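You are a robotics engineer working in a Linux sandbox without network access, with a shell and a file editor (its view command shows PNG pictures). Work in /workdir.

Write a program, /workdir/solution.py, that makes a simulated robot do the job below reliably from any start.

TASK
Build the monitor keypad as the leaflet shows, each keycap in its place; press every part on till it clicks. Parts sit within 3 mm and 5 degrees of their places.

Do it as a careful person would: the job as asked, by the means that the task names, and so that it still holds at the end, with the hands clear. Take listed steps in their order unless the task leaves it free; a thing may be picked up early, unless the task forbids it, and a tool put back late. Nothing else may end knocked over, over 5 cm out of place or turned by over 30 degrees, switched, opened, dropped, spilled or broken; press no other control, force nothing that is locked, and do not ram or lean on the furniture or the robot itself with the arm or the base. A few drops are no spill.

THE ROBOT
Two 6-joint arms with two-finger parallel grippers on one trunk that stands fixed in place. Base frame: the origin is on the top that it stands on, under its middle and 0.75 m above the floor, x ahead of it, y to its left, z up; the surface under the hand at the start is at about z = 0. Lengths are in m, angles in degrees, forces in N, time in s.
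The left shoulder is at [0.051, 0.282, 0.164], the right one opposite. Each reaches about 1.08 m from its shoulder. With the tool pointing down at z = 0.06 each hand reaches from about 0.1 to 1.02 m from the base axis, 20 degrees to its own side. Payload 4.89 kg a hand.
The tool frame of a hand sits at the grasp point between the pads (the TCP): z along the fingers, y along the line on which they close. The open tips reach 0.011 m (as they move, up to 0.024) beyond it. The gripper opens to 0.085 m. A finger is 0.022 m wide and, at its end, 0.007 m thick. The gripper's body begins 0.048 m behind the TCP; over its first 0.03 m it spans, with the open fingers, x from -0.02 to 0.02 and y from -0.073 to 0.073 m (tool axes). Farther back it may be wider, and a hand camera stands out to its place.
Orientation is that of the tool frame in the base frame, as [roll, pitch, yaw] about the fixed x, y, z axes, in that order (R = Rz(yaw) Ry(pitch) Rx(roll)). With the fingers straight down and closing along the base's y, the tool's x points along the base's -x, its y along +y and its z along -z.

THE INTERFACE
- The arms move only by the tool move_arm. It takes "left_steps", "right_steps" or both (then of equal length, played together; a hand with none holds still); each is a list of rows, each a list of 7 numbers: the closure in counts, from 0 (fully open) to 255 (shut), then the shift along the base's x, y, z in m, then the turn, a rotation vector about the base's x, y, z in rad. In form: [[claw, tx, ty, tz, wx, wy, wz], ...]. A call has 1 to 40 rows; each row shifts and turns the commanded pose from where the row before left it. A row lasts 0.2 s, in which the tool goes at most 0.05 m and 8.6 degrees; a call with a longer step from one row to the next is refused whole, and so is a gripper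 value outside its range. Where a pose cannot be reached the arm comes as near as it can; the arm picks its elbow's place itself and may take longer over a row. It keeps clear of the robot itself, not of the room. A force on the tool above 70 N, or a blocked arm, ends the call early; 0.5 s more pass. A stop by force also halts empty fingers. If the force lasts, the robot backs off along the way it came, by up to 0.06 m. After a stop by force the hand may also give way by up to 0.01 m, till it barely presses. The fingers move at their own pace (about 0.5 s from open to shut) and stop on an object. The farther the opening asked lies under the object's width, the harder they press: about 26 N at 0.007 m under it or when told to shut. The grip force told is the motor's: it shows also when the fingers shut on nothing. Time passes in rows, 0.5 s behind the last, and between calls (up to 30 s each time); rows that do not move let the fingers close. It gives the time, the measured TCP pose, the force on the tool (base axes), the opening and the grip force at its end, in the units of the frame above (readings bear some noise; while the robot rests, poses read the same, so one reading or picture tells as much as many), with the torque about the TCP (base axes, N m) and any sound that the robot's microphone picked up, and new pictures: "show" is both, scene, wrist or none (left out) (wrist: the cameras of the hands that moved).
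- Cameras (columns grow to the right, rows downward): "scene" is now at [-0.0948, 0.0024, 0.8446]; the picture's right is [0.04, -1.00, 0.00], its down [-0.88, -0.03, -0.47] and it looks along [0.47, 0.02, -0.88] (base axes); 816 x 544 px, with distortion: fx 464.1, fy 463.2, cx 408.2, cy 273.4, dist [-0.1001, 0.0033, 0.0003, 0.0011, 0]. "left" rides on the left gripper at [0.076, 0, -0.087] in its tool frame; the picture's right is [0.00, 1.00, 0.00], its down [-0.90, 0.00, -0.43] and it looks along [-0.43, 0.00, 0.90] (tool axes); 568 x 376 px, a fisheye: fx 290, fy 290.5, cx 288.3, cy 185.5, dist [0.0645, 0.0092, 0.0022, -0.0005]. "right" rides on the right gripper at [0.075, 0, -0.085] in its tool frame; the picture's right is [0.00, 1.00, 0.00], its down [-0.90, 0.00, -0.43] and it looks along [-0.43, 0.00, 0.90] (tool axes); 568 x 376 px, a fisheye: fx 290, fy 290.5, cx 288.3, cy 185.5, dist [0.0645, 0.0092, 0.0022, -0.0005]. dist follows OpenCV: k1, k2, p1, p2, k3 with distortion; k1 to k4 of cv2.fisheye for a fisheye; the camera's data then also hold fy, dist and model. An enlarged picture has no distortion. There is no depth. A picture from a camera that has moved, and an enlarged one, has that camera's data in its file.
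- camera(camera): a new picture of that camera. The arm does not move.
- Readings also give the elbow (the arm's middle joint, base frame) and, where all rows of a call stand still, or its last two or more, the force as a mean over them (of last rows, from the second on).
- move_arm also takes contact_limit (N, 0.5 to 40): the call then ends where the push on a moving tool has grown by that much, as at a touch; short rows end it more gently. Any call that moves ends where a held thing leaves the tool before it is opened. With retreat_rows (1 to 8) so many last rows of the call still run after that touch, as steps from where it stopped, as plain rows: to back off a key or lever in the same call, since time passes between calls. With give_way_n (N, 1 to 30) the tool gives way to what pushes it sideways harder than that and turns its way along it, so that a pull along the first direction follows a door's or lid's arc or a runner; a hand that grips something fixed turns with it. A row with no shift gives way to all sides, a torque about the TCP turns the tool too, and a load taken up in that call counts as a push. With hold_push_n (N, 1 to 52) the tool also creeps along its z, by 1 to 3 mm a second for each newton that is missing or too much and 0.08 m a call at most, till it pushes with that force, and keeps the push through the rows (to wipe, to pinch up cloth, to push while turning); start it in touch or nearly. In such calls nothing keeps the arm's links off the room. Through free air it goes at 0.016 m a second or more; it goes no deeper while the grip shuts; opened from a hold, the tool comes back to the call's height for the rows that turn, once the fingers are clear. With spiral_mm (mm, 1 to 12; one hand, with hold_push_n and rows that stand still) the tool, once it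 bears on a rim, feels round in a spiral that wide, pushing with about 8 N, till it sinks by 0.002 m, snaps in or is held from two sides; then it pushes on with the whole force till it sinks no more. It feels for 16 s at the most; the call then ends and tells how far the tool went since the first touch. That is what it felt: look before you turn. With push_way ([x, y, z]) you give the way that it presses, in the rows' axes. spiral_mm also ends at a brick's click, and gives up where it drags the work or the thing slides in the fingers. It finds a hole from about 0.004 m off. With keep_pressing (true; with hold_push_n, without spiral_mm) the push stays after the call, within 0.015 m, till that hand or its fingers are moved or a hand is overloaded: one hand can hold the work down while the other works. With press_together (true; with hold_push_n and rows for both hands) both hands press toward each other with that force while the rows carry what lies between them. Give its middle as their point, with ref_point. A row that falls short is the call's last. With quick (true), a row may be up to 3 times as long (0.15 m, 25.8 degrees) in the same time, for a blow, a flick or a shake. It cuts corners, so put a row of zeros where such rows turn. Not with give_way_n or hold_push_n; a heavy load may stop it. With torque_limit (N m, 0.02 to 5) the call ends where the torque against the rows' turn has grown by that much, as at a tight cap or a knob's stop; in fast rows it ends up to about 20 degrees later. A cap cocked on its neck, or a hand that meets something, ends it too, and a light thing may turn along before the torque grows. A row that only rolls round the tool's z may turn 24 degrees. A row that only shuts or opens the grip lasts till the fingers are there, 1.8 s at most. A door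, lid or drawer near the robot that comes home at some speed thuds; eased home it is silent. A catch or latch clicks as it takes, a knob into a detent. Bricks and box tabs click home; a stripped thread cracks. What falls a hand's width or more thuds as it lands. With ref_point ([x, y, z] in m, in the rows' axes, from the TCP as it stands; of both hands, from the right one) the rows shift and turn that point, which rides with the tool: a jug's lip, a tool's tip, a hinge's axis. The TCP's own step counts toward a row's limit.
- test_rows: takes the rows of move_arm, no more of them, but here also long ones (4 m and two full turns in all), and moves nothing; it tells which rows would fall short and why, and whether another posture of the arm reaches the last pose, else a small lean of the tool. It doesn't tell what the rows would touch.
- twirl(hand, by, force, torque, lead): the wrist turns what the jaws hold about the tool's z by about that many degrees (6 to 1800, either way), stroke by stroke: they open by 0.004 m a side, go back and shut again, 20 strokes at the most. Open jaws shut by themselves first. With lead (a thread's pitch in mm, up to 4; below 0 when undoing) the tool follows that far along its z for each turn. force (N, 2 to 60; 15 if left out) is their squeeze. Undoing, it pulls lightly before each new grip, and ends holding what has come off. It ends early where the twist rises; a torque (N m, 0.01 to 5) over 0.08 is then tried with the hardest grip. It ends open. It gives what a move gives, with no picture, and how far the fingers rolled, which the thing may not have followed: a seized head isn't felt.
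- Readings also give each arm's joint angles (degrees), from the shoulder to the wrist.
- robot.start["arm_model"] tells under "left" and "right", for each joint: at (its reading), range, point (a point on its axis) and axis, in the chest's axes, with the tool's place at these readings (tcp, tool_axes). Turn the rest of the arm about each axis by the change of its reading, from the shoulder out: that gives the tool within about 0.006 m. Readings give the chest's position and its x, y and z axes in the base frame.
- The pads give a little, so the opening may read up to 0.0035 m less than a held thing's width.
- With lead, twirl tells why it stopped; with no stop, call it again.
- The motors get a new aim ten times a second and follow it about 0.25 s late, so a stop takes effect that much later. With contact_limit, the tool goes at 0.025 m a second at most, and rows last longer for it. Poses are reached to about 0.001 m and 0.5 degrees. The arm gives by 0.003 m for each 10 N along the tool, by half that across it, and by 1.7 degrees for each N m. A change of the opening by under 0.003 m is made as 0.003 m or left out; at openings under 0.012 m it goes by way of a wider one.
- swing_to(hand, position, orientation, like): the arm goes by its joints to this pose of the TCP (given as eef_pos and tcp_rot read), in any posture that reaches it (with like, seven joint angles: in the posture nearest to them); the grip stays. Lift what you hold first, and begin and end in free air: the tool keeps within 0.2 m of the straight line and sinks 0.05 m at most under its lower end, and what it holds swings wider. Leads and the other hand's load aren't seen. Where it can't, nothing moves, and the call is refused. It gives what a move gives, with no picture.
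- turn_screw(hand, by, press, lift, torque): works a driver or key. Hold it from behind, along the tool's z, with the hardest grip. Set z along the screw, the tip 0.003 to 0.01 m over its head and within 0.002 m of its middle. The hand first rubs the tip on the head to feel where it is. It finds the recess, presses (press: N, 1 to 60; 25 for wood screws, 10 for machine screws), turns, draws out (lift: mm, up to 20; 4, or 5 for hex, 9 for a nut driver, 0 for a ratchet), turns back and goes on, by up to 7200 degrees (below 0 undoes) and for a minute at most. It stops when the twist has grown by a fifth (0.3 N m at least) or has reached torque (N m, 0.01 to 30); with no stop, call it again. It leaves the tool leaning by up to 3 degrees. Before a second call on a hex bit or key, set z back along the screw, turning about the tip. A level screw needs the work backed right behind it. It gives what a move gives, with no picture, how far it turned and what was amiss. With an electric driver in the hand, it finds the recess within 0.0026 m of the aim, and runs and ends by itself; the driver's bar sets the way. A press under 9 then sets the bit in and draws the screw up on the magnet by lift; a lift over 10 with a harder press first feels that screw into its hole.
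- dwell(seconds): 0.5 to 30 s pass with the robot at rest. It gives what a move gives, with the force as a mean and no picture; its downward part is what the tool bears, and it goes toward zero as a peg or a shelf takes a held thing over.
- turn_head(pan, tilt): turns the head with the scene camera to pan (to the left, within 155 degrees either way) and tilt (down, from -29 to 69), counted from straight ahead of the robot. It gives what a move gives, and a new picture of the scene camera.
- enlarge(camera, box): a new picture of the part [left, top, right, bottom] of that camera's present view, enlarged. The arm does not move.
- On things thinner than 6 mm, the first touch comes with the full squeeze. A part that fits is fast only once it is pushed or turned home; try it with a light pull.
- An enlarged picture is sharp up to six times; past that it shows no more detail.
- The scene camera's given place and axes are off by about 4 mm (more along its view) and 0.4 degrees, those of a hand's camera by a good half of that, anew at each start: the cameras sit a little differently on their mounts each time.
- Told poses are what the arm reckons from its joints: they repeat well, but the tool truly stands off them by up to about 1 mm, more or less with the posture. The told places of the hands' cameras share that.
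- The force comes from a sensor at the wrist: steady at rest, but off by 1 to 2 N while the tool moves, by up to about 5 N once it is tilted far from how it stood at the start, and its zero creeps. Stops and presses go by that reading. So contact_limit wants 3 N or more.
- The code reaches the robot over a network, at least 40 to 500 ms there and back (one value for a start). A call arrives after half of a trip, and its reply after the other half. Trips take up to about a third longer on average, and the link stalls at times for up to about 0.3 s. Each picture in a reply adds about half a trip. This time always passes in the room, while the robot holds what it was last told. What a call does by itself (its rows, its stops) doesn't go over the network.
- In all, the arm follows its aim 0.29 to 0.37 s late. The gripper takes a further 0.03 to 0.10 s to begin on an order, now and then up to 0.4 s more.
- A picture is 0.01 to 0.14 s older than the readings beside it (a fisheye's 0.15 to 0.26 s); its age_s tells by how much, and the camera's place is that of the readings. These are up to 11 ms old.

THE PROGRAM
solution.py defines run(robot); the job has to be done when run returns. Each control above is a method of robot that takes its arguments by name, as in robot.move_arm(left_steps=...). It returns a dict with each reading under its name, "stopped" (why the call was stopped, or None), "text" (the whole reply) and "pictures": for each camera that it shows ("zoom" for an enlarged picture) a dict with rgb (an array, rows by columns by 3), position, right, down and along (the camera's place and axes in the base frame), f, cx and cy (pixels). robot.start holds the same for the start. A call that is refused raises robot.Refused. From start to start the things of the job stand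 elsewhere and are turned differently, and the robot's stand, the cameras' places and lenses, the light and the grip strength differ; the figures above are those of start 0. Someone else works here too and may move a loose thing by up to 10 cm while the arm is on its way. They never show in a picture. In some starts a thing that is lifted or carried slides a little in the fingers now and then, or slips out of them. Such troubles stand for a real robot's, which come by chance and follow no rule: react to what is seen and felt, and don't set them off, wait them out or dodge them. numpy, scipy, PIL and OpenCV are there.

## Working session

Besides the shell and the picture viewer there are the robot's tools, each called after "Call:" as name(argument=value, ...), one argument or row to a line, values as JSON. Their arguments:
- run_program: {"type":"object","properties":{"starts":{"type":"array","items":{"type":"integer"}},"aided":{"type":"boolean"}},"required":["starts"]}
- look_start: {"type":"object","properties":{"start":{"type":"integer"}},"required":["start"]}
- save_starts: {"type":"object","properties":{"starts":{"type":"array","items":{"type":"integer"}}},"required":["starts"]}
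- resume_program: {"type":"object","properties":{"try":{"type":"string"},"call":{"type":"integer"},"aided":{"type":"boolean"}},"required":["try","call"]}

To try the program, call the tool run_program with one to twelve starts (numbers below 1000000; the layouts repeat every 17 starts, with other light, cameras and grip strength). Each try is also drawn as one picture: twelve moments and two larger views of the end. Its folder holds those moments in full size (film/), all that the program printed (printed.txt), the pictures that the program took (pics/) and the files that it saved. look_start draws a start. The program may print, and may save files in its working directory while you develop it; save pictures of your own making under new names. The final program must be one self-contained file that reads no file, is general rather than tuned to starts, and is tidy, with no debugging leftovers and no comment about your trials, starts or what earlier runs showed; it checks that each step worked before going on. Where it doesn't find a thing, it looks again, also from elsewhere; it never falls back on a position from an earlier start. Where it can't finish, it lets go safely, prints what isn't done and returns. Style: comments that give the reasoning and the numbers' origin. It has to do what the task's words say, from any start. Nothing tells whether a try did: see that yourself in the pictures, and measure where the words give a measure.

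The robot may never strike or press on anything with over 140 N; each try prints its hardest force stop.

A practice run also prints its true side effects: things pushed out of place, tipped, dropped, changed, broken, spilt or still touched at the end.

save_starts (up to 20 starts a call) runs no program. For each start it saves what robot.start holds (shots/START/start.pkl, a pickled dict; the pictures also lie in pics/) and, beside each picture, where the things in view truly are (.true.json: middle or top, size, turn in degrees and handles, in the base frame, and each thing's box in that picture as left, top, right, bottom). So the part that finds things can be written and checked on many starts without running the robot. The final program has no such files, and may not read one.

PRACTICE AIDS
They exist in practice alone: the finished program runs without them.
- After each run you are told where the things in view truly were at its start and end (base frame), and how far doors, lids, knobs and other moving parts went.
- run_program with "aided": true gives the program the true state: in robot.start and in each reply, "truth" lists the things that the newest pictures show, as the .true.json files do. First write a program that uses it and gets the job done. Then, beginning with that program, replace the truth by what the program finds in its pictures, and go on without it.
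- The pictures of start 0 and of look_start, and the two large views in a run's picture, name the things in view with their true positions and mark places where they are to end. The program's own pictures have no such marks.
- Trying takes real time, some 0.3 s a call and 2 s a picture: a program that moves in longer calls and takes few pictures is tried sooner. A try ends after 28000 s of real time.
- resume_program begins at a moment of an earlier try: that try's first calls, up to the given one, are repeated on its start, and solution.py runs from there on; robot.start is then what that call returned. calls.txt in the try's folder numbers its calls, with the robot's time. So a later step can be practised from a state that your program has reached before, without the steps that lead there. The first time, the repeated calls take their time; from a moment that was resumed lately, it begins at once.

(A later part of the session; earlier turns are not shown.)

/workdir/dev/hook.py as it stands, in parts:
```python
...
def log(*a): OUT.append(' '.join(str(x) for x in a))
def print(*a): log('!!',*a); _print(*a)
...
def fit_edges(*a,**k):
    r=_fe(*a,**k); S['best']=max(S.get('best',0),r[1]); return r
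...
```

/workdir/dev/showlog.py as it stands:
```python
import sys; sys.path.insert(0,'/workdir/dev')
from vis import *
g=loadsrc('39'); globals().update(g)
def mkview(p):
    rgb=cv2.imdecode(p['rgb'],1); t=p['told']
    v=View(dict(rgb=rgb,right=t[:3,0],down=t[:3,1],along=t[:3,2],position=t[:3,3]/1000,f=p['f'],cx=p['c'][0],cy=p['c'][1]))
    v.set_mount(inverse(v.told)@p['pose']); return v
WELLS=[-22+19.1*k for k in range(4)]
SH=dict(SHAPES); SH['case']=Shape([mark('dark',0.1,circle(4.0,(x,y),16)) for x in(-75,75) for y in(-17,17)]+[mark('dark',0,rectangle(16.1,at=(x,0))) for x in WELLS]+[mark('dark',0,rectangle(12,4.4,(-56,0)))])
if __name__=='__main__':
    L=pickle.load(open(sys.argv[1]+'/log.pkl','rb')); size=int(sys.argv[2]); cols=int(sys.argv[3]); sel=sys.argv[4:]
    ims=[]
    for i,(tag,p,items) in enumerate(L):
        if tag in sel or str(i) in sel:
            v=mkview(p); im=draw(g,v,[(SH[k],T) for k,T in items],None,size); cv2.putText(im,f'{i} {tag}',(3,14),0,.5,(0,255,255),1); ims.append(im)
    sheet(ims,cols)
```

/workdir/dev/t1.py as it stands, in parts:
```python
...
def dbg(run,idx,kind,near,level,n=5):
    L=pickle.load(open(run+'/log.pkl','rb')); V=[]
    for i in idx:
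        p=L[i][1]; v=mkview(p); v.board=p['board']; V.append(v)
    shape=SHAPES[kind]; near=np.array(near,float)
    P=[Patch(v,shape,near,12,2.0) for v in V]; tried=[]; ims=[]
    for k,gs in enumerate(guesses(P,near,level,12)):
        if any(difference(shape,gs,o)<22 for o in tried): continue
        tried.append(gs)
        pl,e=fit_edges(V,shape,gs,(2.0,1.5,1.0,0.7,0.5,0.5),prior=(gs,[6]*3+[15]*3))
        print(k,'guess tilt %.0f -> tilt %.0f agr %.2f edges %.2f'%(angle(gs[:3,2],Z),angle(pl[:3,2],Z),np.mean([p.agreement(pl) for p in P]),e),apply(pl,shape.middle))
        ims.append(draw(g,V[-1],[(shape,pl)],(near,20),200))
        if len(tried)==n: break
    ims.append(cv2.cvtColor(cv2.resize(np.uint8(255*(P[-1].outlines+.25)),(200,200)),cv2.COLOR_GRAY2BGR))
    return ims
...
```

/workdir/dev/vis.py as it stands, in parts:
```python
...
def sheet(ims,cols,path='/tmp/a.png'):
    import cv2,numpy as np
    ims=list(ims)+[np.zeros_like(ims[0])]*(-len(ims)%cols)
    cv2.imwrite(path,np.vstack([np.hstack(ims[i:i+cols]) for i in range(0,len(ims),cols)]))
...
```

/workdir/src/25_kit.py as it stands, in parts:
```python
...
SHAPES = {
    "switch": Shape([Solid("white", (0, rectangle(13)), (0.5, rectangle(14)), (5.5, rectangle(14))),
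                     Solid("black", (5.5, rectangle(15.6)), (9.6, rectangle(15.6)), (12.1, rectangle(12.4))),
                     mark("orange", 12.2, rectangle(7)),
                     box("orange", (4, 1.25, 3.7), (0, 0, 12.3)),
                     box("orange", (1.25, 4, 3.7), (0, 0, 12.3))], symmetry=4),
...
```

Call:
run_program(
  starts=[38,40,42,43,45,47],
)

```text
start 38: the program ran to its end; ended at 945 s after 548 calls; force stops 0; side effects: none; picture: runs/022_start38/film.png
truly, at the start (base frame, m): black key switch middle [0.428, 0.334, 0.007], turned -117.0 degrees; black key switch middle [0.512, -0.047, 0.015], turned 46.0 degrees; black key switch middle [0.307, 0.022, 0.015], turned 118.0 degrees; black key switch middle [0.517, 0.132, 0.015], turned -75.0 degrees; yellow keycap middle [0.314, -0.206, 0.012], turned 107.0 degrees; blue keycap middle [0.471, 0.022, 0.012], turned -101.0 degrees; green keycap middle [0.404, -0.274, 0.012], turned -43.0 degrees; red keycap middle [0.434, -0.128, 0.012], turned 92.0 degrees; blue display module middle [0.309, 0.074, 0.015], turned 86.0 degrees; black volume knob middle [0.332, -0.273, 0.015], turned 10.0 degrees; leaflet middle [0.646, -0.005, 0.133], turned -90.0 degrees; bezel clips carton middle [0.688, 0.345, 0.021], turned -96.0 degrees; grey keypad case middle [0.378, -0.005, 0.022], turned -90.0 degrees; feet carton middle [0.688, -0.435, 0.025], turned -83.0 degrees; green kit board middle [0.378, -0.005, 0.008], turned -90.0 degrees; yellow cloth middle [0.404, 0.422, 0.022], its own corners [[0.294, 0.391, 0.001], [0.417, 0.385, 0.001], [0.448, 0.503, 0.001], [0.375, 0.368, 0.022]], 18% lying open
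truly, at the end (base frame, m): black key switch middle [0.379, -0.041, 0.026], turned -90.0 degrees; black key switch middle [0.379, -0.022, 0.027], turned -180.0 degrees; black key switch middle [0.379, -0.002, 0.027], turned 90.0 degrees; black key switch middle [0.379, 0.017, 0.027], turned -180.0 degrees; yellow keycap middle [0.379, 0.017, 0.036], turned 0.0 degrees; blue keycap middle [0.379, -0.002, 0.036], turned 90.0 degrees; green keycap middle [0.379, -0.022, 0.036], turned 92.0 degrees; red keycap middle [0.379, -0.04, 0.036], turned 180.0 degrees; blue display module middle [0.379, 0.05, 0.027], turned 90.0 degrees; black volume knob middle [0.379, -0.068, 0.035], turned 100.0 degrees; yellow cloth middle [0.404, 0.422, 0.022], its own corners [[0.294, 0.391, 0.001], [0.417, 0.385, 0.001], [0.448, 0.503, 0.001], [0.375, 0.368, 0.022]], 18% lying open; bezel clips carton middle [0.688, 0.345, 0.021], turned -96.0 degrees; hinges carton middle [0.678, 0.465, 0.026], turned -93.0 degrees; feet carton middle [0.688, -0.435, 0.025], turned -83.0 degrees; ribbons carton middle [0.668, -0.555, 0.025], turned -88.0 degrees
The keypad is built.
cpu 60 s

start 40: the program ran to its end; ended at 900 s after 588 calls; force stops 0; side effects: none; picture: runs/022_start40/film.png
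truly, at the start (base frame, m): black key switch middle [0.355, 0.377, 0.008], turned -147.0 degrees; black key switch middle [0.434, 0.216, 0.015], turned -56.0 degrees; black key switch middle [0.194, 0.214, 0.015], turned -54.0 degrees; black key switch middle [0.402, 0.044, 0.015], turned -97.0 degrees; yellow keycap middle [0.276, -0.156, 0.012], turned 55.0 degrees; blue keycap middle [0.43, 0.132, 0.012], turned -151.0 degrees; green keycap middle [0.333, -0.272, 0.012], turned -82.0 degrees; red keycap middle [0.368, -0.172, 0.012], turned 156.0 degrees; blue display module middle [0.222, 0.086, 0.015], turned -97.0 degrees; black volume knob middle [0.287, -0.217, 0.015], turned -31.0 degrees; bezel clips carton middle [0.638, 0.395, 0.021], turned -96.0 degrees; leaflet middle [0.596, 0.045, 0.133], turned -90.0 degrees; hinges carton middle [0.628, 0.515, 0.026], turned -93.0 degrees; yellow cloth middle [0.354, 0.472, 0.022], its own corners [[0.244, 0.441, 0.001], [0.368, 0.435, 0.001], [0.398, 0.552, 0.001], [0.325, 0.418, 0.022]], 18% lying open; feet carton middle [0.638, -0.385, 0.025], turned -83.0 degrees; grey keypad case middle [0.328, 0.045, 0.022], turned -90.0 degrees
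truly, at the end (base frame, m): black key switch middle [0.328, 0.068, 0.026], turned -180.0 degrees; black key switch middle [0.328, 0.01, 0.026], turned 0.0 degrees; black key switch middle [0.328, 0.048, 0.027], turned -90.0 degrees; black key switch middle [0.328, 0.029, 0.026], turned 0.0 degrees; yellow keycap middle [0.328, 0.068, 0.035], turned -90.0 degrees; blue keycap middle [0.328, 0.048, 0.036], turned 90.0 degrees; green keycap middle [0.328, 0.029, 0.035], turned 0.0 degrees; red keycap middle [0.328, 0.01, 0.036], turned -91.0 degrees; blue display module middle [0.328, 0.101, 0.027], turned -90.0 degrees; black volume knob middle [0.328, -0.018, 0.035], turned 50.0 degrees; yellow cloth middle [0.354, 0.472, 0.022], its own corners [[0.244, 0.441, 0.001], [0.368, 0.435, 0.001], [0.398, 0.552, 0.001], [0.325, 0.418, 0.022]], 18% lying open; feet carton middle [0.638, -0.385, 0.025], turned -83.0 degrees; bezel clips carton middle [0.638, 0.395, 0.021], turned -96.0 degrees; ribbons carton middle [0.618, -0.505, 0.025], turned -88.0 degrees; hinges carton middle [0.628, 0.515, 0.026], turned -93.0 degrees; leaflet middle [0.596, 0.045, 0.133], turned -90.0 degrees
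switch at key 1: it has moved
yellow keycap at key 1: stopped on the way: stopped in row 9 (right hand): the held thing left the tool; the commanded pose is now the measured one
The keypad is built.
cpu 75 s

start 42: the program ran to its end; ended at 870 s after 604 calls; force stops 0; side effects: none; picture: runs/022_start42/film.png
truly, at the start (base frame, m): black key switch middle [0.308, 0.261, 0.015], turned -107.0 degrees; black key switch middle [0.427, 0.116, 0.015], turned -175.0 degrees; black key switch middle [0.161, 0.152, 0.015], turned -174.0 degrees; black key switch middle [0.387, 0.189, 0.015], turned 111.0 degrees; yellow keycap middle [0.226, -0.284, 0.012], turned 86.0 degrees; blue keycap middle [0.243, -0.162, 0.012], turned 159.0 degrees; green keycap middle [0.327, -0.333, 0.009], turned -44.0 degrees; red keycap middle [0.422, -0.211, 0.012], turned -107.0 degrees; blue display module middle [0.218, 0.033, 0.015], turned -34.0 degrees; black volume knob middle [0.274, -0.304, 0.015], turned -161.0 degrees; leaflet middle [0.549, 0.009, 0.133], turned -90.0 degrees; feet carton middle [0.588, -0.435, 0.025], turned -83.0 degrees; ribbons carton middle [0.568, -0.555, 0.025], turned -88.0 degrees; bezel clips carton middle [0.588, 0.345, 0.021], turned -96.0 degrees; grey keypad case middle [0.278, -0.005, 0.022], turned -90.0 degrees; green kit board middle [0.278, -0.005, 0.008], turned -90.0 degrees
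truly, at the end (base frame, m): black key switch middle [0.279, -0.041, 0.027], turned -90.0 degrees; black key switch middle [0.279, -0.003, 0.026], turned 90.0 degrees; black key switch middle [0.279, -0.022, 0.027], turned 0.0 degrees; black key switch middle [0.279, 0.016, 0.026], turned 0.0 degrees; yellow keycap middle [0.279, 0.016, 0.036], turned 180.0 degrees; blue keycap middle [0.279, -0.003, 0.036], turned 0.0 degrees; green keycap middle [0.279, -0.022, 0.036], turned 90.0 degrees; red keycap middle [0.279, -0.041, 0.036], turned 0.0 degrees; blue display module middle [0.279, 0.05, 0.027], turned -90.0 degrees; black volume knob middle [0.279, -0.069, 0.035], turned -79.0 degrees; bezel clips carton middle [0.588, 0.345, 0.021], turned -96.0 degrees; feet carton middle [0.588, -0.435, 0.025], turned -83.0 degrees; hinges carton middle [0.578, 0.465, 0.026], turned -93.0 degrees; yellow cloth middle [0.304, 0.422, 0.022], its own corners [[0.194, 0.391, 0.001], [0.318, 0.385, 0.001], [0.348, 0.502, 0.001], [0.275, 0.368, 0.022]], 18% lying open; ribbons carton middle [0.568, -0.555, 0.025], turned -88.0 degrees
The keypad is built.
cpu 52 s

start 43: the program ran to its end; ended at 828 s after 579 calls; force stops 0; side effects: none; picture: runs/022_start43/film.png
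truly, at the start (base frame, m): black key switch middle [0.409, 0.304, 0.015], turned 161.0 degrees; black key switch middle [0.379, 0.001, 0.015], turned 2.0 degrees; black key switch middle [0.124, 0.234, 0.015], turned -126.0 degrees; black key switch middle [0.412, 0.009, 0.015], turned 119.0 degrees; yellow keycap middle [0.225, -0.201, 0.012], turned -83.0 degrees; blue keycap middle [0.413, -0.052, 0.012], turned 91.0 degrees; green keycap middle [0.317, -0.256, 0.012], turned 111.0 degrees; red keycap middle [0.293, 0.155, 0.012], turned -157.0 degrees; blue display module middle [0.157, 0.083, 0.015], turned 112.0 degrees; black volume knob middle [0.274, -0.253, 0.015], turned -96.0 degrees; leaflet middle [0.546, 0.045, 0.133], turned -90.0 degrees; bezel clips carton middle [0.588, 0.395, 0.021], turned -96.0 degrees; hinges carton middle [0.578, 0.515, 0.026], turned -93.0 degrees; yellow cloth middle [0.304, 0.472, 0.022], its own corners [[0.194, 0.441, 0.001], [0.318, 0.435, 0.001], [0.348, 0.552, 0.001], [0.275, 0.418, 0.022]], 18% lying open; feet carton middle [0.588, -0.385, 0.025], turned -83.0 degrees; grey keypad case middle [0.278, 0.045, 0.022], turned -90.0 degrees
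truly, at the end (base frame, m): black key switch middle [0.278, 0.009, 0.026], turned -89.0 degrees; black key switch middle [0.278, 0.066, 0.027], turned -90.0 degrees; black key switch middle [0.278, 0.028, 0.027], turned 0.0 degrees; black key switch middle [0.278, 0.047, 0.027], turned 0.0 degrees; yellow keycap middle [0.278, 0.067, 0.036], turned -180.0 degrees; blue keycap middle [0.278, 0.047, 0.036], turned 0.0 degrees; green keycap middle [0.278, 0.028, 0.036], turned -178.0 degrees; red keycap middle [0.279, 0.009, 0.036], turned 1.0 degrees; blue display module middle [0.278, 0.1, 0.027], turned 90.0 degrees; black volume knob middle [0.279, -0.019, 0.035], turned -7.0 degrees; feet carton middle [0.588, -0.385, 0.025], turned -83.0 degrees; bezel clips carton middle [0.588, 0.395, 0.021], turned -96.0 degrees; ribbons carton middle [0.568, -0.505, 0.025], turned -88.0 degrees; yellow cloth middle [0.304, 0.472, 0.022], its own corners [[0.194, 0.441, 0.001], [0.318, 0.435, 0.001], [0.348, 0.552, 0.001], [0.275, 0.418, 0.022]], 18% lying open; hinges carton middle [0.578, 0.515, 0.026], turned -93.0 degrees; leaflet middle [0.546, 0.045, 0.133], turned -90.0 degrees
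The keypad is built.
cpu 50 s

start 45: the program ran to its end; ended at 899 s after 851 calls; force stops 0; side effects: none; picture: runs/022_start45/film.png
truly, at the start (base frame, m): black key switch middle [0.294, 0.275, 0.008], turned -23.0 degrees; black key switch middle [0.445, -0.025, 0.015], turned -150.0 degrees; black key switch middle [0.259, 0.08, 0.015], turned -178.0 degrees; black key switch middle [0.421, 0.011, 0.015], turned -72.0 degrees; yellow keycap middle [0.251, -0.3, 0.012], turned -135.0 degrees; blue keycap middle [0.369, 0.081, 0.012], turned -167.0 degrees; green keycap middle [0.43, -0.278, 0.012], turned 46.0 degrees; red keycap middle [0.304, 0.068, 0.012], turned 62.0 degrees; blue display module middle [0.234, -0.039, 0.015], turned -174.0 degrees; black volume knob middle [0.301, -0.333, 0.015], turned 78.0 degrees; leaflet middle [0.598, -0.031, 0.133], turned -89.0 degrees; bezel clips carton middle [0.638, 0.295, 0.021], turned -96.0 degrees; feet carton middle [0.638, -0.485, 0.025], turned -83.0 degrees; hinges carton middle [0.628, 0.415, 0.026], turned -93.0 degrees; grey keypad case middle [0.328, -0.055, 0.022], turned -90.0 degrees; yellow cloth middle [0.354, 0.372, 0.022], its own corners [[0.244, 0.341, 0.001], [0.368, 0.335, 0.001], [0.398, 0.452, 0.001], [0.325, 0.318, 0.022]], 18% lying open
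truly, at the end (base frame, m): black key switch middle [0.329, -0.09, 0.026], turned 0.0 degrees; black key switch middle [0.329, -0.071, 0.027], turned 0.0 degrees; black key switch middle [0.329, -0.033, 0.028], turned 180.0 degrees; black key switch middle [0.329, -0.052, 0.026], turned -90.0 degrees; yellow keycap middle [0.205, -0.353, 0.012], turned -145.0 degrees; blue keycap middle [0.329, -0.052, 0.035], turned -180.0 degrees; green keycap middle [0.329, -0.071, 0.036], turned 180.0 degrees; red keycap middle [0.329, -0.09, 0.035], turned 180.0 degrees; blue display module middle [0.329, 0.001, 0.027], turned 90.0 degrees; black volume knob middle [0.328, -0.118, 0.035], turned 168.0 degrees; yellow cloth middle [0.354, 0.372, 0.022], its own corners [[0.244, 0.341, 0.001], [0.368, 0.335, 0.001], [0.398, 0.452, 0.001], [0.325, 0.318, 0.022]], 18% lying open; hinges carton middle [0.628, 0.415, 0.026], turned -93.0 degrees; bezel clips carton middle [0.638, 0.295, 0.021], turned -96.0 degrees; feet carton middle [0.638, -0.485, 0.025], turned -83.0 degrees; ribbons carton middle [0.618, -0.605, 0.025], turned -88.0 degrees
yellow keycap at key 1: it has moved
yellow keycap at key 1: stopped on the way: stopped in row 19 (left hand): the arm was blocked (arm near the other arm); the commanded pose is now the measured one
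yellow keycap at key 1: no grip on it is in reach
yellow keycap at key 1: no grip on it is in reach
yellow keycap at key 1: no grip on it is in reach
yellow keycap at key 1: no grip on it is in reach
yellow keycap at key 1: no grip on it is in reach
yellow keycap at key 1: no grip on it is in reach
Not done: yellow keycap at key 1
cpu 67 s

start 47: the program ran to its end; ended at 777 s after 518 calls; force stops 0; side effects: none; picture: runs/022_start47/film.png
truly, at the start (base frame, m): black key switch middle [0.357, 0.252, 0.015], turned -156.0 degrees; black key switch middle [0.492, -0.016, 0.015], turned 101.0 degrees; black key switch middle [0.259, 0.132, 0.015], turned 94.0 degrees; black key switch middle [0.418, 0.19, 0.017], turned 69.0 degrees; yellow keycap middle [0.321, -0.317, 0.012], turned 164.0 degrees; blue keycap middle [0.437, -0.093, 0.012], turned 25.0 degrees; green keycap middle [0.424, -0.266, 0.012], turned -46.0 degrees; red keycap middle [0.375, -0.223, 0.012], turned -173.0 degrees; blue display module middle [0.292, -0.025, 0.015], turned 43.0 degrees; black volume knob middle [0.294, -0.272, 0.015], turned 81.0 degrees; leaflet middle [0.646, -0.005, 0.133], turned -90.0 degrees; feet carton middle [0.688, -0.435, 0.025], turned -83.0 degrees; ribbons carton middle [0.668, -0.555, 0.025], turned -88.0 degrees; bezel clips carton middle [0.688, 0.345, 0.021], turned -96.0 degrees; grey keypad case middle [0.378, -0.005, 0.022], turned -90.0 degrees; green kit board middle [0.378, -0.005, 0.008], turned -90.0 degrees
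truly, at the end (base frame, m): black key switch middle [0.379, -0.003, 0.026], turned 0.0 degrees; black key switch middle [0.379, -0.041, 0.026], turned 180.0 degrees; black key switch middle [0.379, -0.022, 0.026], turned 180.0 degrees; yellow keycap middle [0.379, 0.017, 0.035], turned 90.0 degrees; blue keycap middle [0.379, -0.003, 0.036], turned 179.0 degrees; green keycap middle [0.379, -0.022, 0.036], turned 0.0 degrees; red keycap middle [0.379, -0.041, 0.035], turned -91.0 degrees; blue display module middle [0.379, 0.05, 0.027], turned 90.0 degrees; black volume knob middle [0.379, -0.069, 0.035], turned 160.0 degrees; yellow cloth middle [0.404, 0.422, 0.022], its own corners [[0.294, 0.391, 0.001], [0.417, 0.385, 0.001], [0.448, 0.503, 0.001], [0.375, 0.368, 0.022]], 18% lying open; bezel clips carton middle [0.688, 0.345, 0.021], turned -96.0 degrees; hinges carton middle [0.678, 0.465, 0.026], turned -93.0 degrees; feet carton middle [0.688, -0.435, 0.025], turned -83.0 degrees; ribbons carton middle [0.668, -0.555, 0.025], turned -88.0 degrees
The keypad is built.
cpu 43 s
```

```bash
cd /workdir; sed -n '/== yellow/,/== blue/p' runs/022_start45/log.txt | cut -c1-220; for s in 38 40 42 43 47; do echo "##### $s"; grep -B1 -A4 "shifting\|STOP" runs/022_start$s/log.txt | cut -c1-200; done; grep -h "tap" runs/022_*/log.txt
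```

```text
== yellow keycap at key 1 picture 46
   left sees yellow [ 250.6 -300.5   11.7] tilt 0 fit 1.54 merit 0.21 off [-4.1 -2.2]
!! yellow keycap at key 1: it has moved
== yellow keycap at key 1 picture 49
survey t=438 bl(374,81)0.46 gr(436,-278)0.39 re(309,68)0.36 kn(306,-333)0.37 kn(328,-49)0.22 sw(661,185)0.04 ye(211,-353)0.07 kn(163,-230)0.04 heaps 5
   STOP stopped in row 19 (left hand): the arm was blocked (arm near the other arm); the commanded pose is now the measured one [ 247.9 -225.3  131.3] [ 0.1  0.2 -0.4] w 84.7
!! yellow keycap at key 1: stopped on the way: stopped in row 19 (left hand): the arm was blocked (arm near the other arm); the commanded pose is now the measured one
== yellow keycap at key 1 picture 55
   right sees yellow [ 205.5 -353.    12.1] tilt 0 fit 1.40 merit 0.17 off [-5.7  0.1]
!! yellow keycap at key 1: no grip on it is in reach
== yellow keycap at key 1 picture 57
   right sees yellow [ 205.6 -352.9   12.1] tilt 0 fit 1.43 merit 0.20 off [0.1 0.1]
!! yellow keycap at key 1: no grip on it is in reach
== yellow keycap at key 1 picture 59
   right sees yellow [ 205.4 -353.    12.1] tilt 0 fit 1.43 merit 0.20 off [-0.2 -0.1]
!! yellow keycap at key 1: no grip on it is in reach
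== yellow keycap at key 1 picture 61
   right sees yellow [ 205.6 -352.7   12.1] tilt 0 fit 1.41 merit 0.18 off [0.2 0.3]
!! yellow keycap at key 1: no grip on it is in reach
== yellow keycap at key 1 picture 63
   right sees yellow [ 205.5 -352.8   12.1] tilt 0 fit 1.39 merit 0.19 off [-0.1 -0.1]
!! yellow keycap at key 1: no grip on it is in reach
== yellow keycap at key 1 picture 65
   right sees yellow [ 205.4 -353.    12.1] tilt 0 fit 1.42 merit 0.19 off [-0.1 -0.2]
!! yellow keycap at key 1: no grip on it is in reach
== blue keycap at key 2 picture 67
##### 38
   left sees switch [428.2 333.9   7.2] tilt 141 fit 0.97 merit 0.19 off [-3.8  0.7]
   shifting grip: yaw -116 lean -12 -> 45 cost 2.03 crowd 0.10 open 22
   took w 15.5 crowd 0.10 held [-5.5  0.1 -3.7] close fit 1.08 0.22 settle [0.1 0.2 0.3] tilt 140.3
   set down at [318.4 133.6  35.2]
   left sees switch [316.8 134.5  14.9] tilt 81 fit 1.14 merit 0.21 off [-0.2 -0.2]
   shifting grip: yaw -30 lean -25 -> 45 cost 0.34 crowd 0.00 open 22
   took w 15.5 crowd 0.00 held [-6.  -0.1  4.1] close fit 0.98 0.18 settle [ 0.3 -0.2 -0.3] tilt 81.3
   set down at [317.3 134.6  33.2]
   left sees switch [318.3 132.7  14.7] tilt 0 fit 1.03 merit 0.23 off [ 1.3 -2. ]
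   took w 15.5 crowd 0.00 held [-1.8 -0.   6.4] close fit 1.31 0.29 settle [ 0.  -0.2 -0.4] tilt 0.4
##### 40
   left sees switch [355.  377.1   7.7] tilt 82 fit 0.96 merit 0.17 off [-2.5  0.4]
   shifting grip: yaw -57 lean -12 -> 45 cost 0.46 crowd 0.11 open 22
   took w 15.6 crowd 0.11 held [-6.6 -0.1  0.6] close fit 1.44 0.21 settle [ 0.1 -0.1 -0.2] tilt 82.0
   set down at [267.8 186.3  33.3]
   left sees switch [273.6 183.8  14.6] tilt 0 fit 1.07 merit 0.24 off [ 5.6 -1.4]
   took w 15.6 crowd 0.00 held [1.3 0.  6.9] close fit 1.51 0.22 settle [-0.1  0.   0.1] tilt 0.5
--
   took w 18.0 crowd 0.00 held [ 2.1 -0.   0.8] close fit 1.55 0.24 settle [ 0.3  0.3 -0.8] tilt 0.3
   STOP stopped in row 9 (right hand): the held thing left the tool; the commanded pose is now the measured one [293.2 -82.6  59.4] [ 0.6 -0.8  0.3] w 0.0
!! yellow keycap at key 1: stopped on the way: stopped in row 9 (right hand): the held thing left the tool; the commanded pose is now the measured one
== yellow keycap at key 1 picture 57
survey t=473 ye(290,-103)0.42 bl(433,134)0.40 gr(339,-266)0.40 re(373,-167)0.35 kn(293,-212)0.30 kn(326,29)0.21 kn(163,-128)0.06 heaps 4
   right sees yellow [ 283.7 -107.6   11.6] tilt 0 fit 1.47 merit 0.18 off [-6.1 -4.3]
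##### 42
   left sees switch [308.1 262.5  16.8] tilt 19 fit 0.87 merit 0.09 off [-3.6 -0.6]
   shifting grip: yaw 78 lean 0 -> 9 cost -0.13 crowd 0.01 open 22
   took w 15.7 crowd 0.01 held [-2.4 -0.1  3.1] close fit 1.04 0.06 settle [-0.  -0.2  0.4] tilt 17.1
   set down at [347.8 104.3  29.9]
   left sees switch [347.  104.6  15. ] tilt 0 fit 1.13 merit 0.27 off [-2.6  0.6]
   took w 15.7 crowd 0.00 held [-1.9  0.   6. ] close fit 1.60 0.30 settle [ 0.4 -0.2 -0.7] tilt 0.0
--
   left sees yellow [ 225.9 -284.    11.9] tilt 0 fit 1.37 merit 0.11 off [-1.9 -0.6]
   shifting grip: yaw 176 lean 0 -> 0 cost 0.07 crowd 0.00 open 24
   took w 17.9 crowd 0.00 held [-4.  -0.   1.2] close fit 1.40 0.11 settle [0.5 0.1 0.5] tilt 0.5
   set down at [344.9 105.5  27.1]
   left sees yellow [348.9 103.2  11.9] tilt 0 fit 1.53 merit 0.23 off [-0.4 -0.2]
   took w 17.9 crowd 0.00 held [1.9 0.  1.2] close fit 1.41 0.15 settle [ 0.1  0.  -0.3] tilt 0.3
--
   right sees green [ 327.1 -333.1    9.1] tilt 23 fit 1.38 merit 0.23 off [-4.7  0.9]
   shifting grip: yaw -60 lean 0 -> -10 cost 0.87 crowd 0.27 open 28
   took w 18.5 crowd 0.27 held [-6.4  0.   2.8] close fit 1.30 0.16 settle [ 0.  -0.1 -0.1] tilt 21.8
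   set down at [ 321.7 -148.9   29.8]
   right sees green [ 326.6 -145.9   11.6] tilt 0 fit 1.44 merit 0.26 off [-2.   0.2]
   took w 18.5 crowd 0.00 held [-1.7 -0.   0.5] close fit 1.43 0.21 settle [ 0.2  0.1 -0.4] tilt 0.4
##### 43
   left sees switch [124.9 233.6  15.3] tilt 0 fit 1.30 merit 0.26 off [-1.9 -0.5]
   shifting grip: yaw -36 lean 15 -> 15 cost -0.05 crowd 0.00 open 22
   took w 15.6 crowd 0.00 held [-3.4 -0.2  7.9] close fit 1.54 0.25 settle [-0.1  0.1  0.5] tilt 0.9
   set down at [358.5 124.7  33.8]
   left sees switch [360.1 124.   15.3] tilt 0 fit 1.24 merit 0.25 off [1.  0.6]
   took w 15.6 crowd 0.00 held [-1.9  0.   6.9] close fit 1.64 0.28 settle [ 0.1 -0.1 -0.2] tilt 0.2
--
   left sees red [293.9 154.3  12.1] tilt 0 fit 1.18 merit 0.11 off [-2.5 -1.6]
   shifting grip: yaw -75 lean 0 -> 0 cost 0.44 crowd 0.01 open 26
   took w 18.4 crowd 0.01 held [-6.9 -0.2  0.8] close fit 1.23 0.16 settle [ 0.  -0.1 -0.3] tilt 0.2
   set down at [353.  137.1  26.6]
   left sees red [358.2 133.7  12.1] tilt 0 fit 1.28 merit 0.18 off [-1.1 -0.7]
   took w 18.0 crowd 0.00 held [-2.6  0.   0.6] close fit 1.29 0.15 settle [ 0.1 -0.1 -0.1] tilt 0.2
##### 47
   left sees switch [418.3 189.3  16.7] tilt 11 fit 1.27 merit 0.27 off [0.8 0.1]
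   shifting grip: yaw -21 lean 0 -> 0 cost 0.18 crowd 0.10 open 22
   took w 16.0 crowd 0.10 held [-4.8 -0.7  2.9] close fit 1.53 0.25 settle [-0.2  0.1  0.4] tilt 9.9
   set down at [315.6 137.2  29. ]
   left sees switch [320.5 134.2  15.2] tilt 0 fit 1.04 merit 0.24 off [ 1.3 -0.6]
   took w 15.5 crowd 0.00 held [-1.7  0.   7.2] close fit 1.54 0.30 settle [-0.1  0.1  0.3] tilt 0.1
   tap -> -0.9 1.4:3 1.4:3 4.1:-0* -0.9:3
   tap -> -1.0 2.4:2 2.4:5 4.1:-1* -1.0:2
   tap -> -1.1 1.8:2 4.3:-0* -1.1:2
   tap -> -0.8 2.4:3 0.8:2 0.7:2 2.9:-1* -0.8:2
   tap -> 0.1 1.7:3 4.0:-0* 0.1:2
   tap -> -1.1 1.1:2 0.6:2 2.6:-1* -1.1:2
   tap -> -0.7 1.1:3 3.3:-0* -0.7:3
   tap -> -1.2 2.5:3 0.4:3 2.7:0* -1.1:2 -1.2:3 -1.2:3
   tap -> -1.0 2.4:3 4.1:0* -1.0:3
   tap -> -0.8 1.3:3 3.3:-0* -0.8:2
   tap -> -0.9 0.9:3 3.4:-1* -0.9:3
   tap -> -0.8 1.4:2 2.8:-0* -0.8:3
   tap -> -0.9 2.3:2 5.0:-0* -0.9:3
   tap -> 0.4 2.8:3 5.6:-0* 0.4:2
   tap -> -0.6 2.0:2 3.3:-2* -0.6:2
   tap -> -0.8 2.1:2 4.1:-1* -0.8:2
   tap -> -0.8 4.0:-1* -0.8:2
   tap -> -0.8 1.9:2 2.0:6 4.3:0* -0.8:3
   tap -> -0.9 2.0:2 0.4:2 2.6:-0* -0.9:2
   tap -> -0.7 3.9:-1* -0.7:2
   tap -> -1.0 0.8:2 0.8:2 0.2:5 2.5:-0* -1.0:2
   tap -> -0.9 1.0:2 2.8:-0* -0.9:3
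   tap -> -0.9 1.6:2 1.6:3 3.9:-0* -0.8:2 -0.9:5
   tap -> -1.0 1.4:3 3.2:-0* -1.0:3
   tap -> -1.1 1.0:3 3.8:-0* -1.1:3 -1.1:3
```

View /workdir/runs/022_start45/film.png

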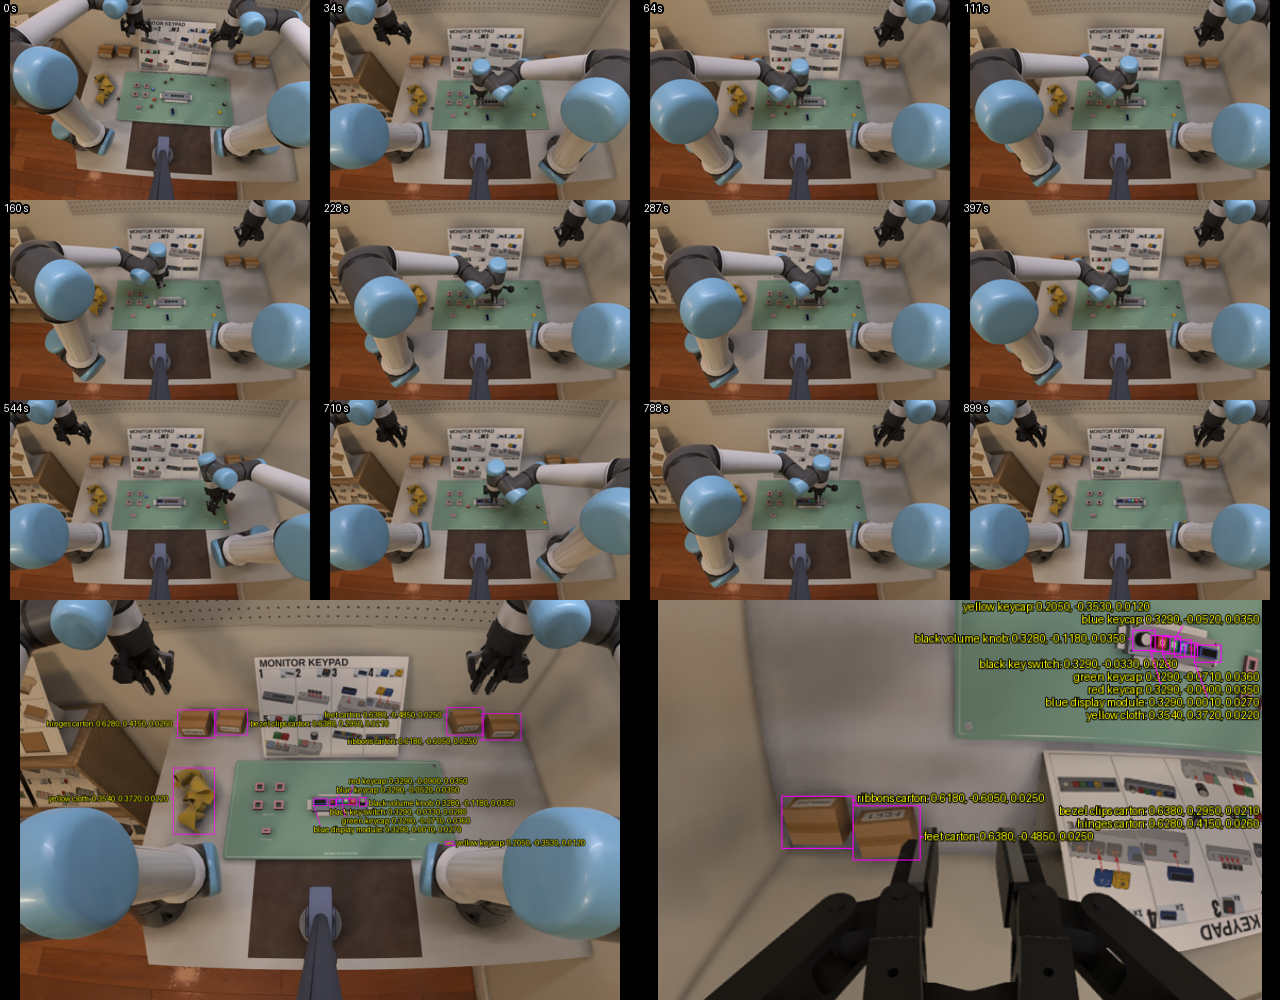

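```bash
cd /workdir; grep -n "==\|sees" runs/022_start42/log.txt | cut -c1-120 | head -30; python3 - <<'EOF'
import pickle
L=pickle.load(open('/workdir/runs/022_start42/log.pkl','rb')); print([(i,t) for i,(t,_,_) in enumerate(L) if t=='wide'])
EOF
```

```text
4:== switch at key 1 picture 12
5:   left sees switch [387.2 189.   15. ] tilt 0 fit 0.99 merit 0.19 off [-4.1 -1.8]
10:== switch at key 2 picture 18
11:   left sees switch [427.4 115.8  15. ] tilt 0 fit 1.60 merit 0.30 off [ 1.4 -0.1]
16:== switch at key 3 picture 24
17:   left sees switch [161.1 151.9  15. ] tilt 0 fit 0.92 merit 0.19 off [-2.8 -1.2]
22:== switch at key 4 picture 30
23:   left sees switch [308.1 262.5  16.8] tilt 19 fit 0.87 merit 0.09 off [-3.6 -0.6]
27:   left sees switch [347.  104.6  15. ] tilt 0 fit 1.13 merit 0.27 off [-2.6  0.6]
32:== display picture 39
33:   left sees display [218.   32.6  14.2] tilt 0 fit 1.60 merit 0.22 off [-5.5  1.1]
38:== yellow keycap at key 1 picture 45
39:   left sees yellow [ 225.9 -284.    11.9] tilt 0 fit 1.37 merit 0.11 off [-1.9 -0.6]
43:   left sees yellow [348.9 103.2  11.9] tilt 0 fit 1.53 merit 0.23 off [-0.4 -0.2]
49:== blue keycap at key 2 picture 54
50:   right sees blue [ 243.  -162.1   11.6] tilt 0 fit 1.50 merit 0.27 off [-3.6  0.6]
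56:== green keycap at key 3 picture 60
57:   right sees green [ 327.1 -333.1    9.1] tilt 23 fit 1.38 merit 0.23 off [-4.7  0.9]
61:   right sees green [ 326.6 -145.9   11.6] tilt 0 fit 1.44 merit 0.26 off [-2.   0.2]
67:== red keycap at key 4 picture 69
68:   right sees red [ 422.2 -211.1   11.6] tilt 0 fit 1.18 merit 0.12 off [-4.8  0.6]
74:== knob picture 75
75:   right sees knob [ 274.  -304.    14.5] tilt 0 fit 1.08 merit 0.16 off [-0.5 -0.2]
[(13, 'wide'), (19, 'wide'), (25, 'wide'), (31, 'wide'), (34, 'wide'), (40, 'wide'), (46, 'wide'), (49, 'wide'), (55, 'wide'), (61, 'wide'), (64, 'wide'), (70, 'wide'), (76, 'wide')]
```

```bash
cd /workdir; cat > dev/t2.py <<'EOF'
from t1 import *
R='runs/022_start42'
sheet(dbg(R,[30,31],'switch',(311.7,263,14),7)+dbg(R,[31,30],'switch',(311.7,263,14),7)+dbg(R,[45,46],'yellow',(226,-284,12),7)+dbg(R,[75,76],'knob',(274,-304,14),7),6)
L=pickle.load(open(R+'/log.pkl','rb'))
for i,(t,p,it) in enumerate(L):
    if t=='wide':
        k,T=it[0]; V=[mkview(L[j][1]) for j in (i-1,i)]; sh=SHAPES[k]
        r=[fit_edges([v],sh,T,(1.0,0.7,0.5,0.5),(T,[2,2,0.05,.02,.02,2])) for v in V]
        print(i,k,'diff',r[0][0][:3,3]-r[1][0][:3,3],'single %.2f %.2f'%(r[0][1],r[1][1]),'joint %.2f'%fit_edges(V,sh,T,(0.7,0.5,0.5))[1])
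EOF
cd dev && sed -i "s#run+'/log.pkl'#'/workdir/'+run+'/log.pkl'#" t1.py && sed -i "s#open(R+#open('/workdir/'+R+#" t2.py && python3 t2.py
```

```text
0 guess tilt 0 -> tilt 5 agr 0.46 edges 0.31 [309.5 261.2   9.9]
1 guess tilt 25 -> tilt 18 agr 0.52 edges 0.38 [308.1 262.4  16.5]
6 guess tilt 25 -> tilt 22 agr 0.35 edges 0.30 [308.4 261.3  13.6]
8 guess tilt 0 -> tilt 2 agr 0.38 edges 0.16 [309.3 261.3  11.2]
10 guess tilt 25 -> tilt 25 agr 0.40 edges 0.17 [308.6 263.1  15.4]
0 guess tilt 0 -> tilt 5 agr 0.46 edges 0.31 [309.5 261.2   9.9]
1 guess tilt 25 -> tilt 18 agr 0.52 edges 0.38 [308.1 262.4  16.5]
6 guess tilt 25 -> tilt 22 agr 0.35 edges 0.30 [308.4 261.3  13.6]
8 guess tilt 0 -> tilt 2 agr 0.38 edges 0.16 [309.3 261.3  11.2]
10 guess tilt 25 -> tilt 25 agr 0.40 edges 0.17 [308.6 263.1  15.4]
0 guess tilt 0 -> tilt 0 agr 0.97 edges 0.39 [ 225.7 -284.2   11.3]
2 guess tilt 180 -> tilt 178 agr 0.96 edges 0.36 [ 226.7 -283.4    8.4]
4 guess tilt 25 -> tilt 20 agr 0.90 edges 0.32 [ 226.  -284.    12.1]
5 guess tilt 138 -> tilt 142 agr 0.90 edges 0.25 [ 227.5 -282.4   12.3]
6 guess tilt 25 -> tilt 19 agr 0.88 edges 0.28 [ 226.3 -282.6   13.7]
0 guess tilt 0 -> tilt 1 agr 0.61 edges 0.48 [ 273.8 -303.8   15.1]
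2 guess tilt 25 -> tilt 20 agr 0.53 edges 0.29 [ 273.8 -305.5   15.7]
11 guess tilt 25 -> tilt 21 agr 0.43 edges 0.36 [ 275.5 -303.9   16.1]
12 guess tilt 25 -> tilt 23 agr 0.42 edges 0.29 [ 272.6 -305.2   15.6]
21 guess tilt 25 -> tilt 14 agr 0.48 edges 0.27 [ 274.7 -303.3   15.6]
13 switch diff [ 0.2 -0.3 -0. ] single 0.60 0.70 joint 0.54
19 switch diff [0. 0. 0.] single 0.73 0.57 joint 0.66
25 switch diff [-0.  -0.2  0. ] single 0.69 0.69 joint 0.64
31 switch diff [0.  0.1 0. ] single 0.38 0.42 joint 0.42
34 switch diff [ 0.1 -0.   0. ] single 0.66 0.62 joint 0.63
40 display diff [ 0.3 -0.3 -0. ] single 0.50 0.70 joint 0.58
46 yellow diff [ 0.2 -0.1 -0. ] single 0.51 0.41 joint 0.40
49 yellow diff [ 0. -0.  0.] single 0.56 0.49 joint 0.54
55 blue diff [ 0.1 -0.2 -0. ] single 0.60 0.63 joint 0.64
61 green diff [-0.   0.1  0. ] single 0.59 0.59 joint 0.57
64 green diff [ 0.1 -0.  -0. ] single 0.62 0.60 joint 0.62
70 red diff [-0.3 -0.  -0. ] single 0.43 0.61 joint 0.42
76 knob diff [-0.2  0.4 -0. ] single 0.44 0.46 joint 0.47
```

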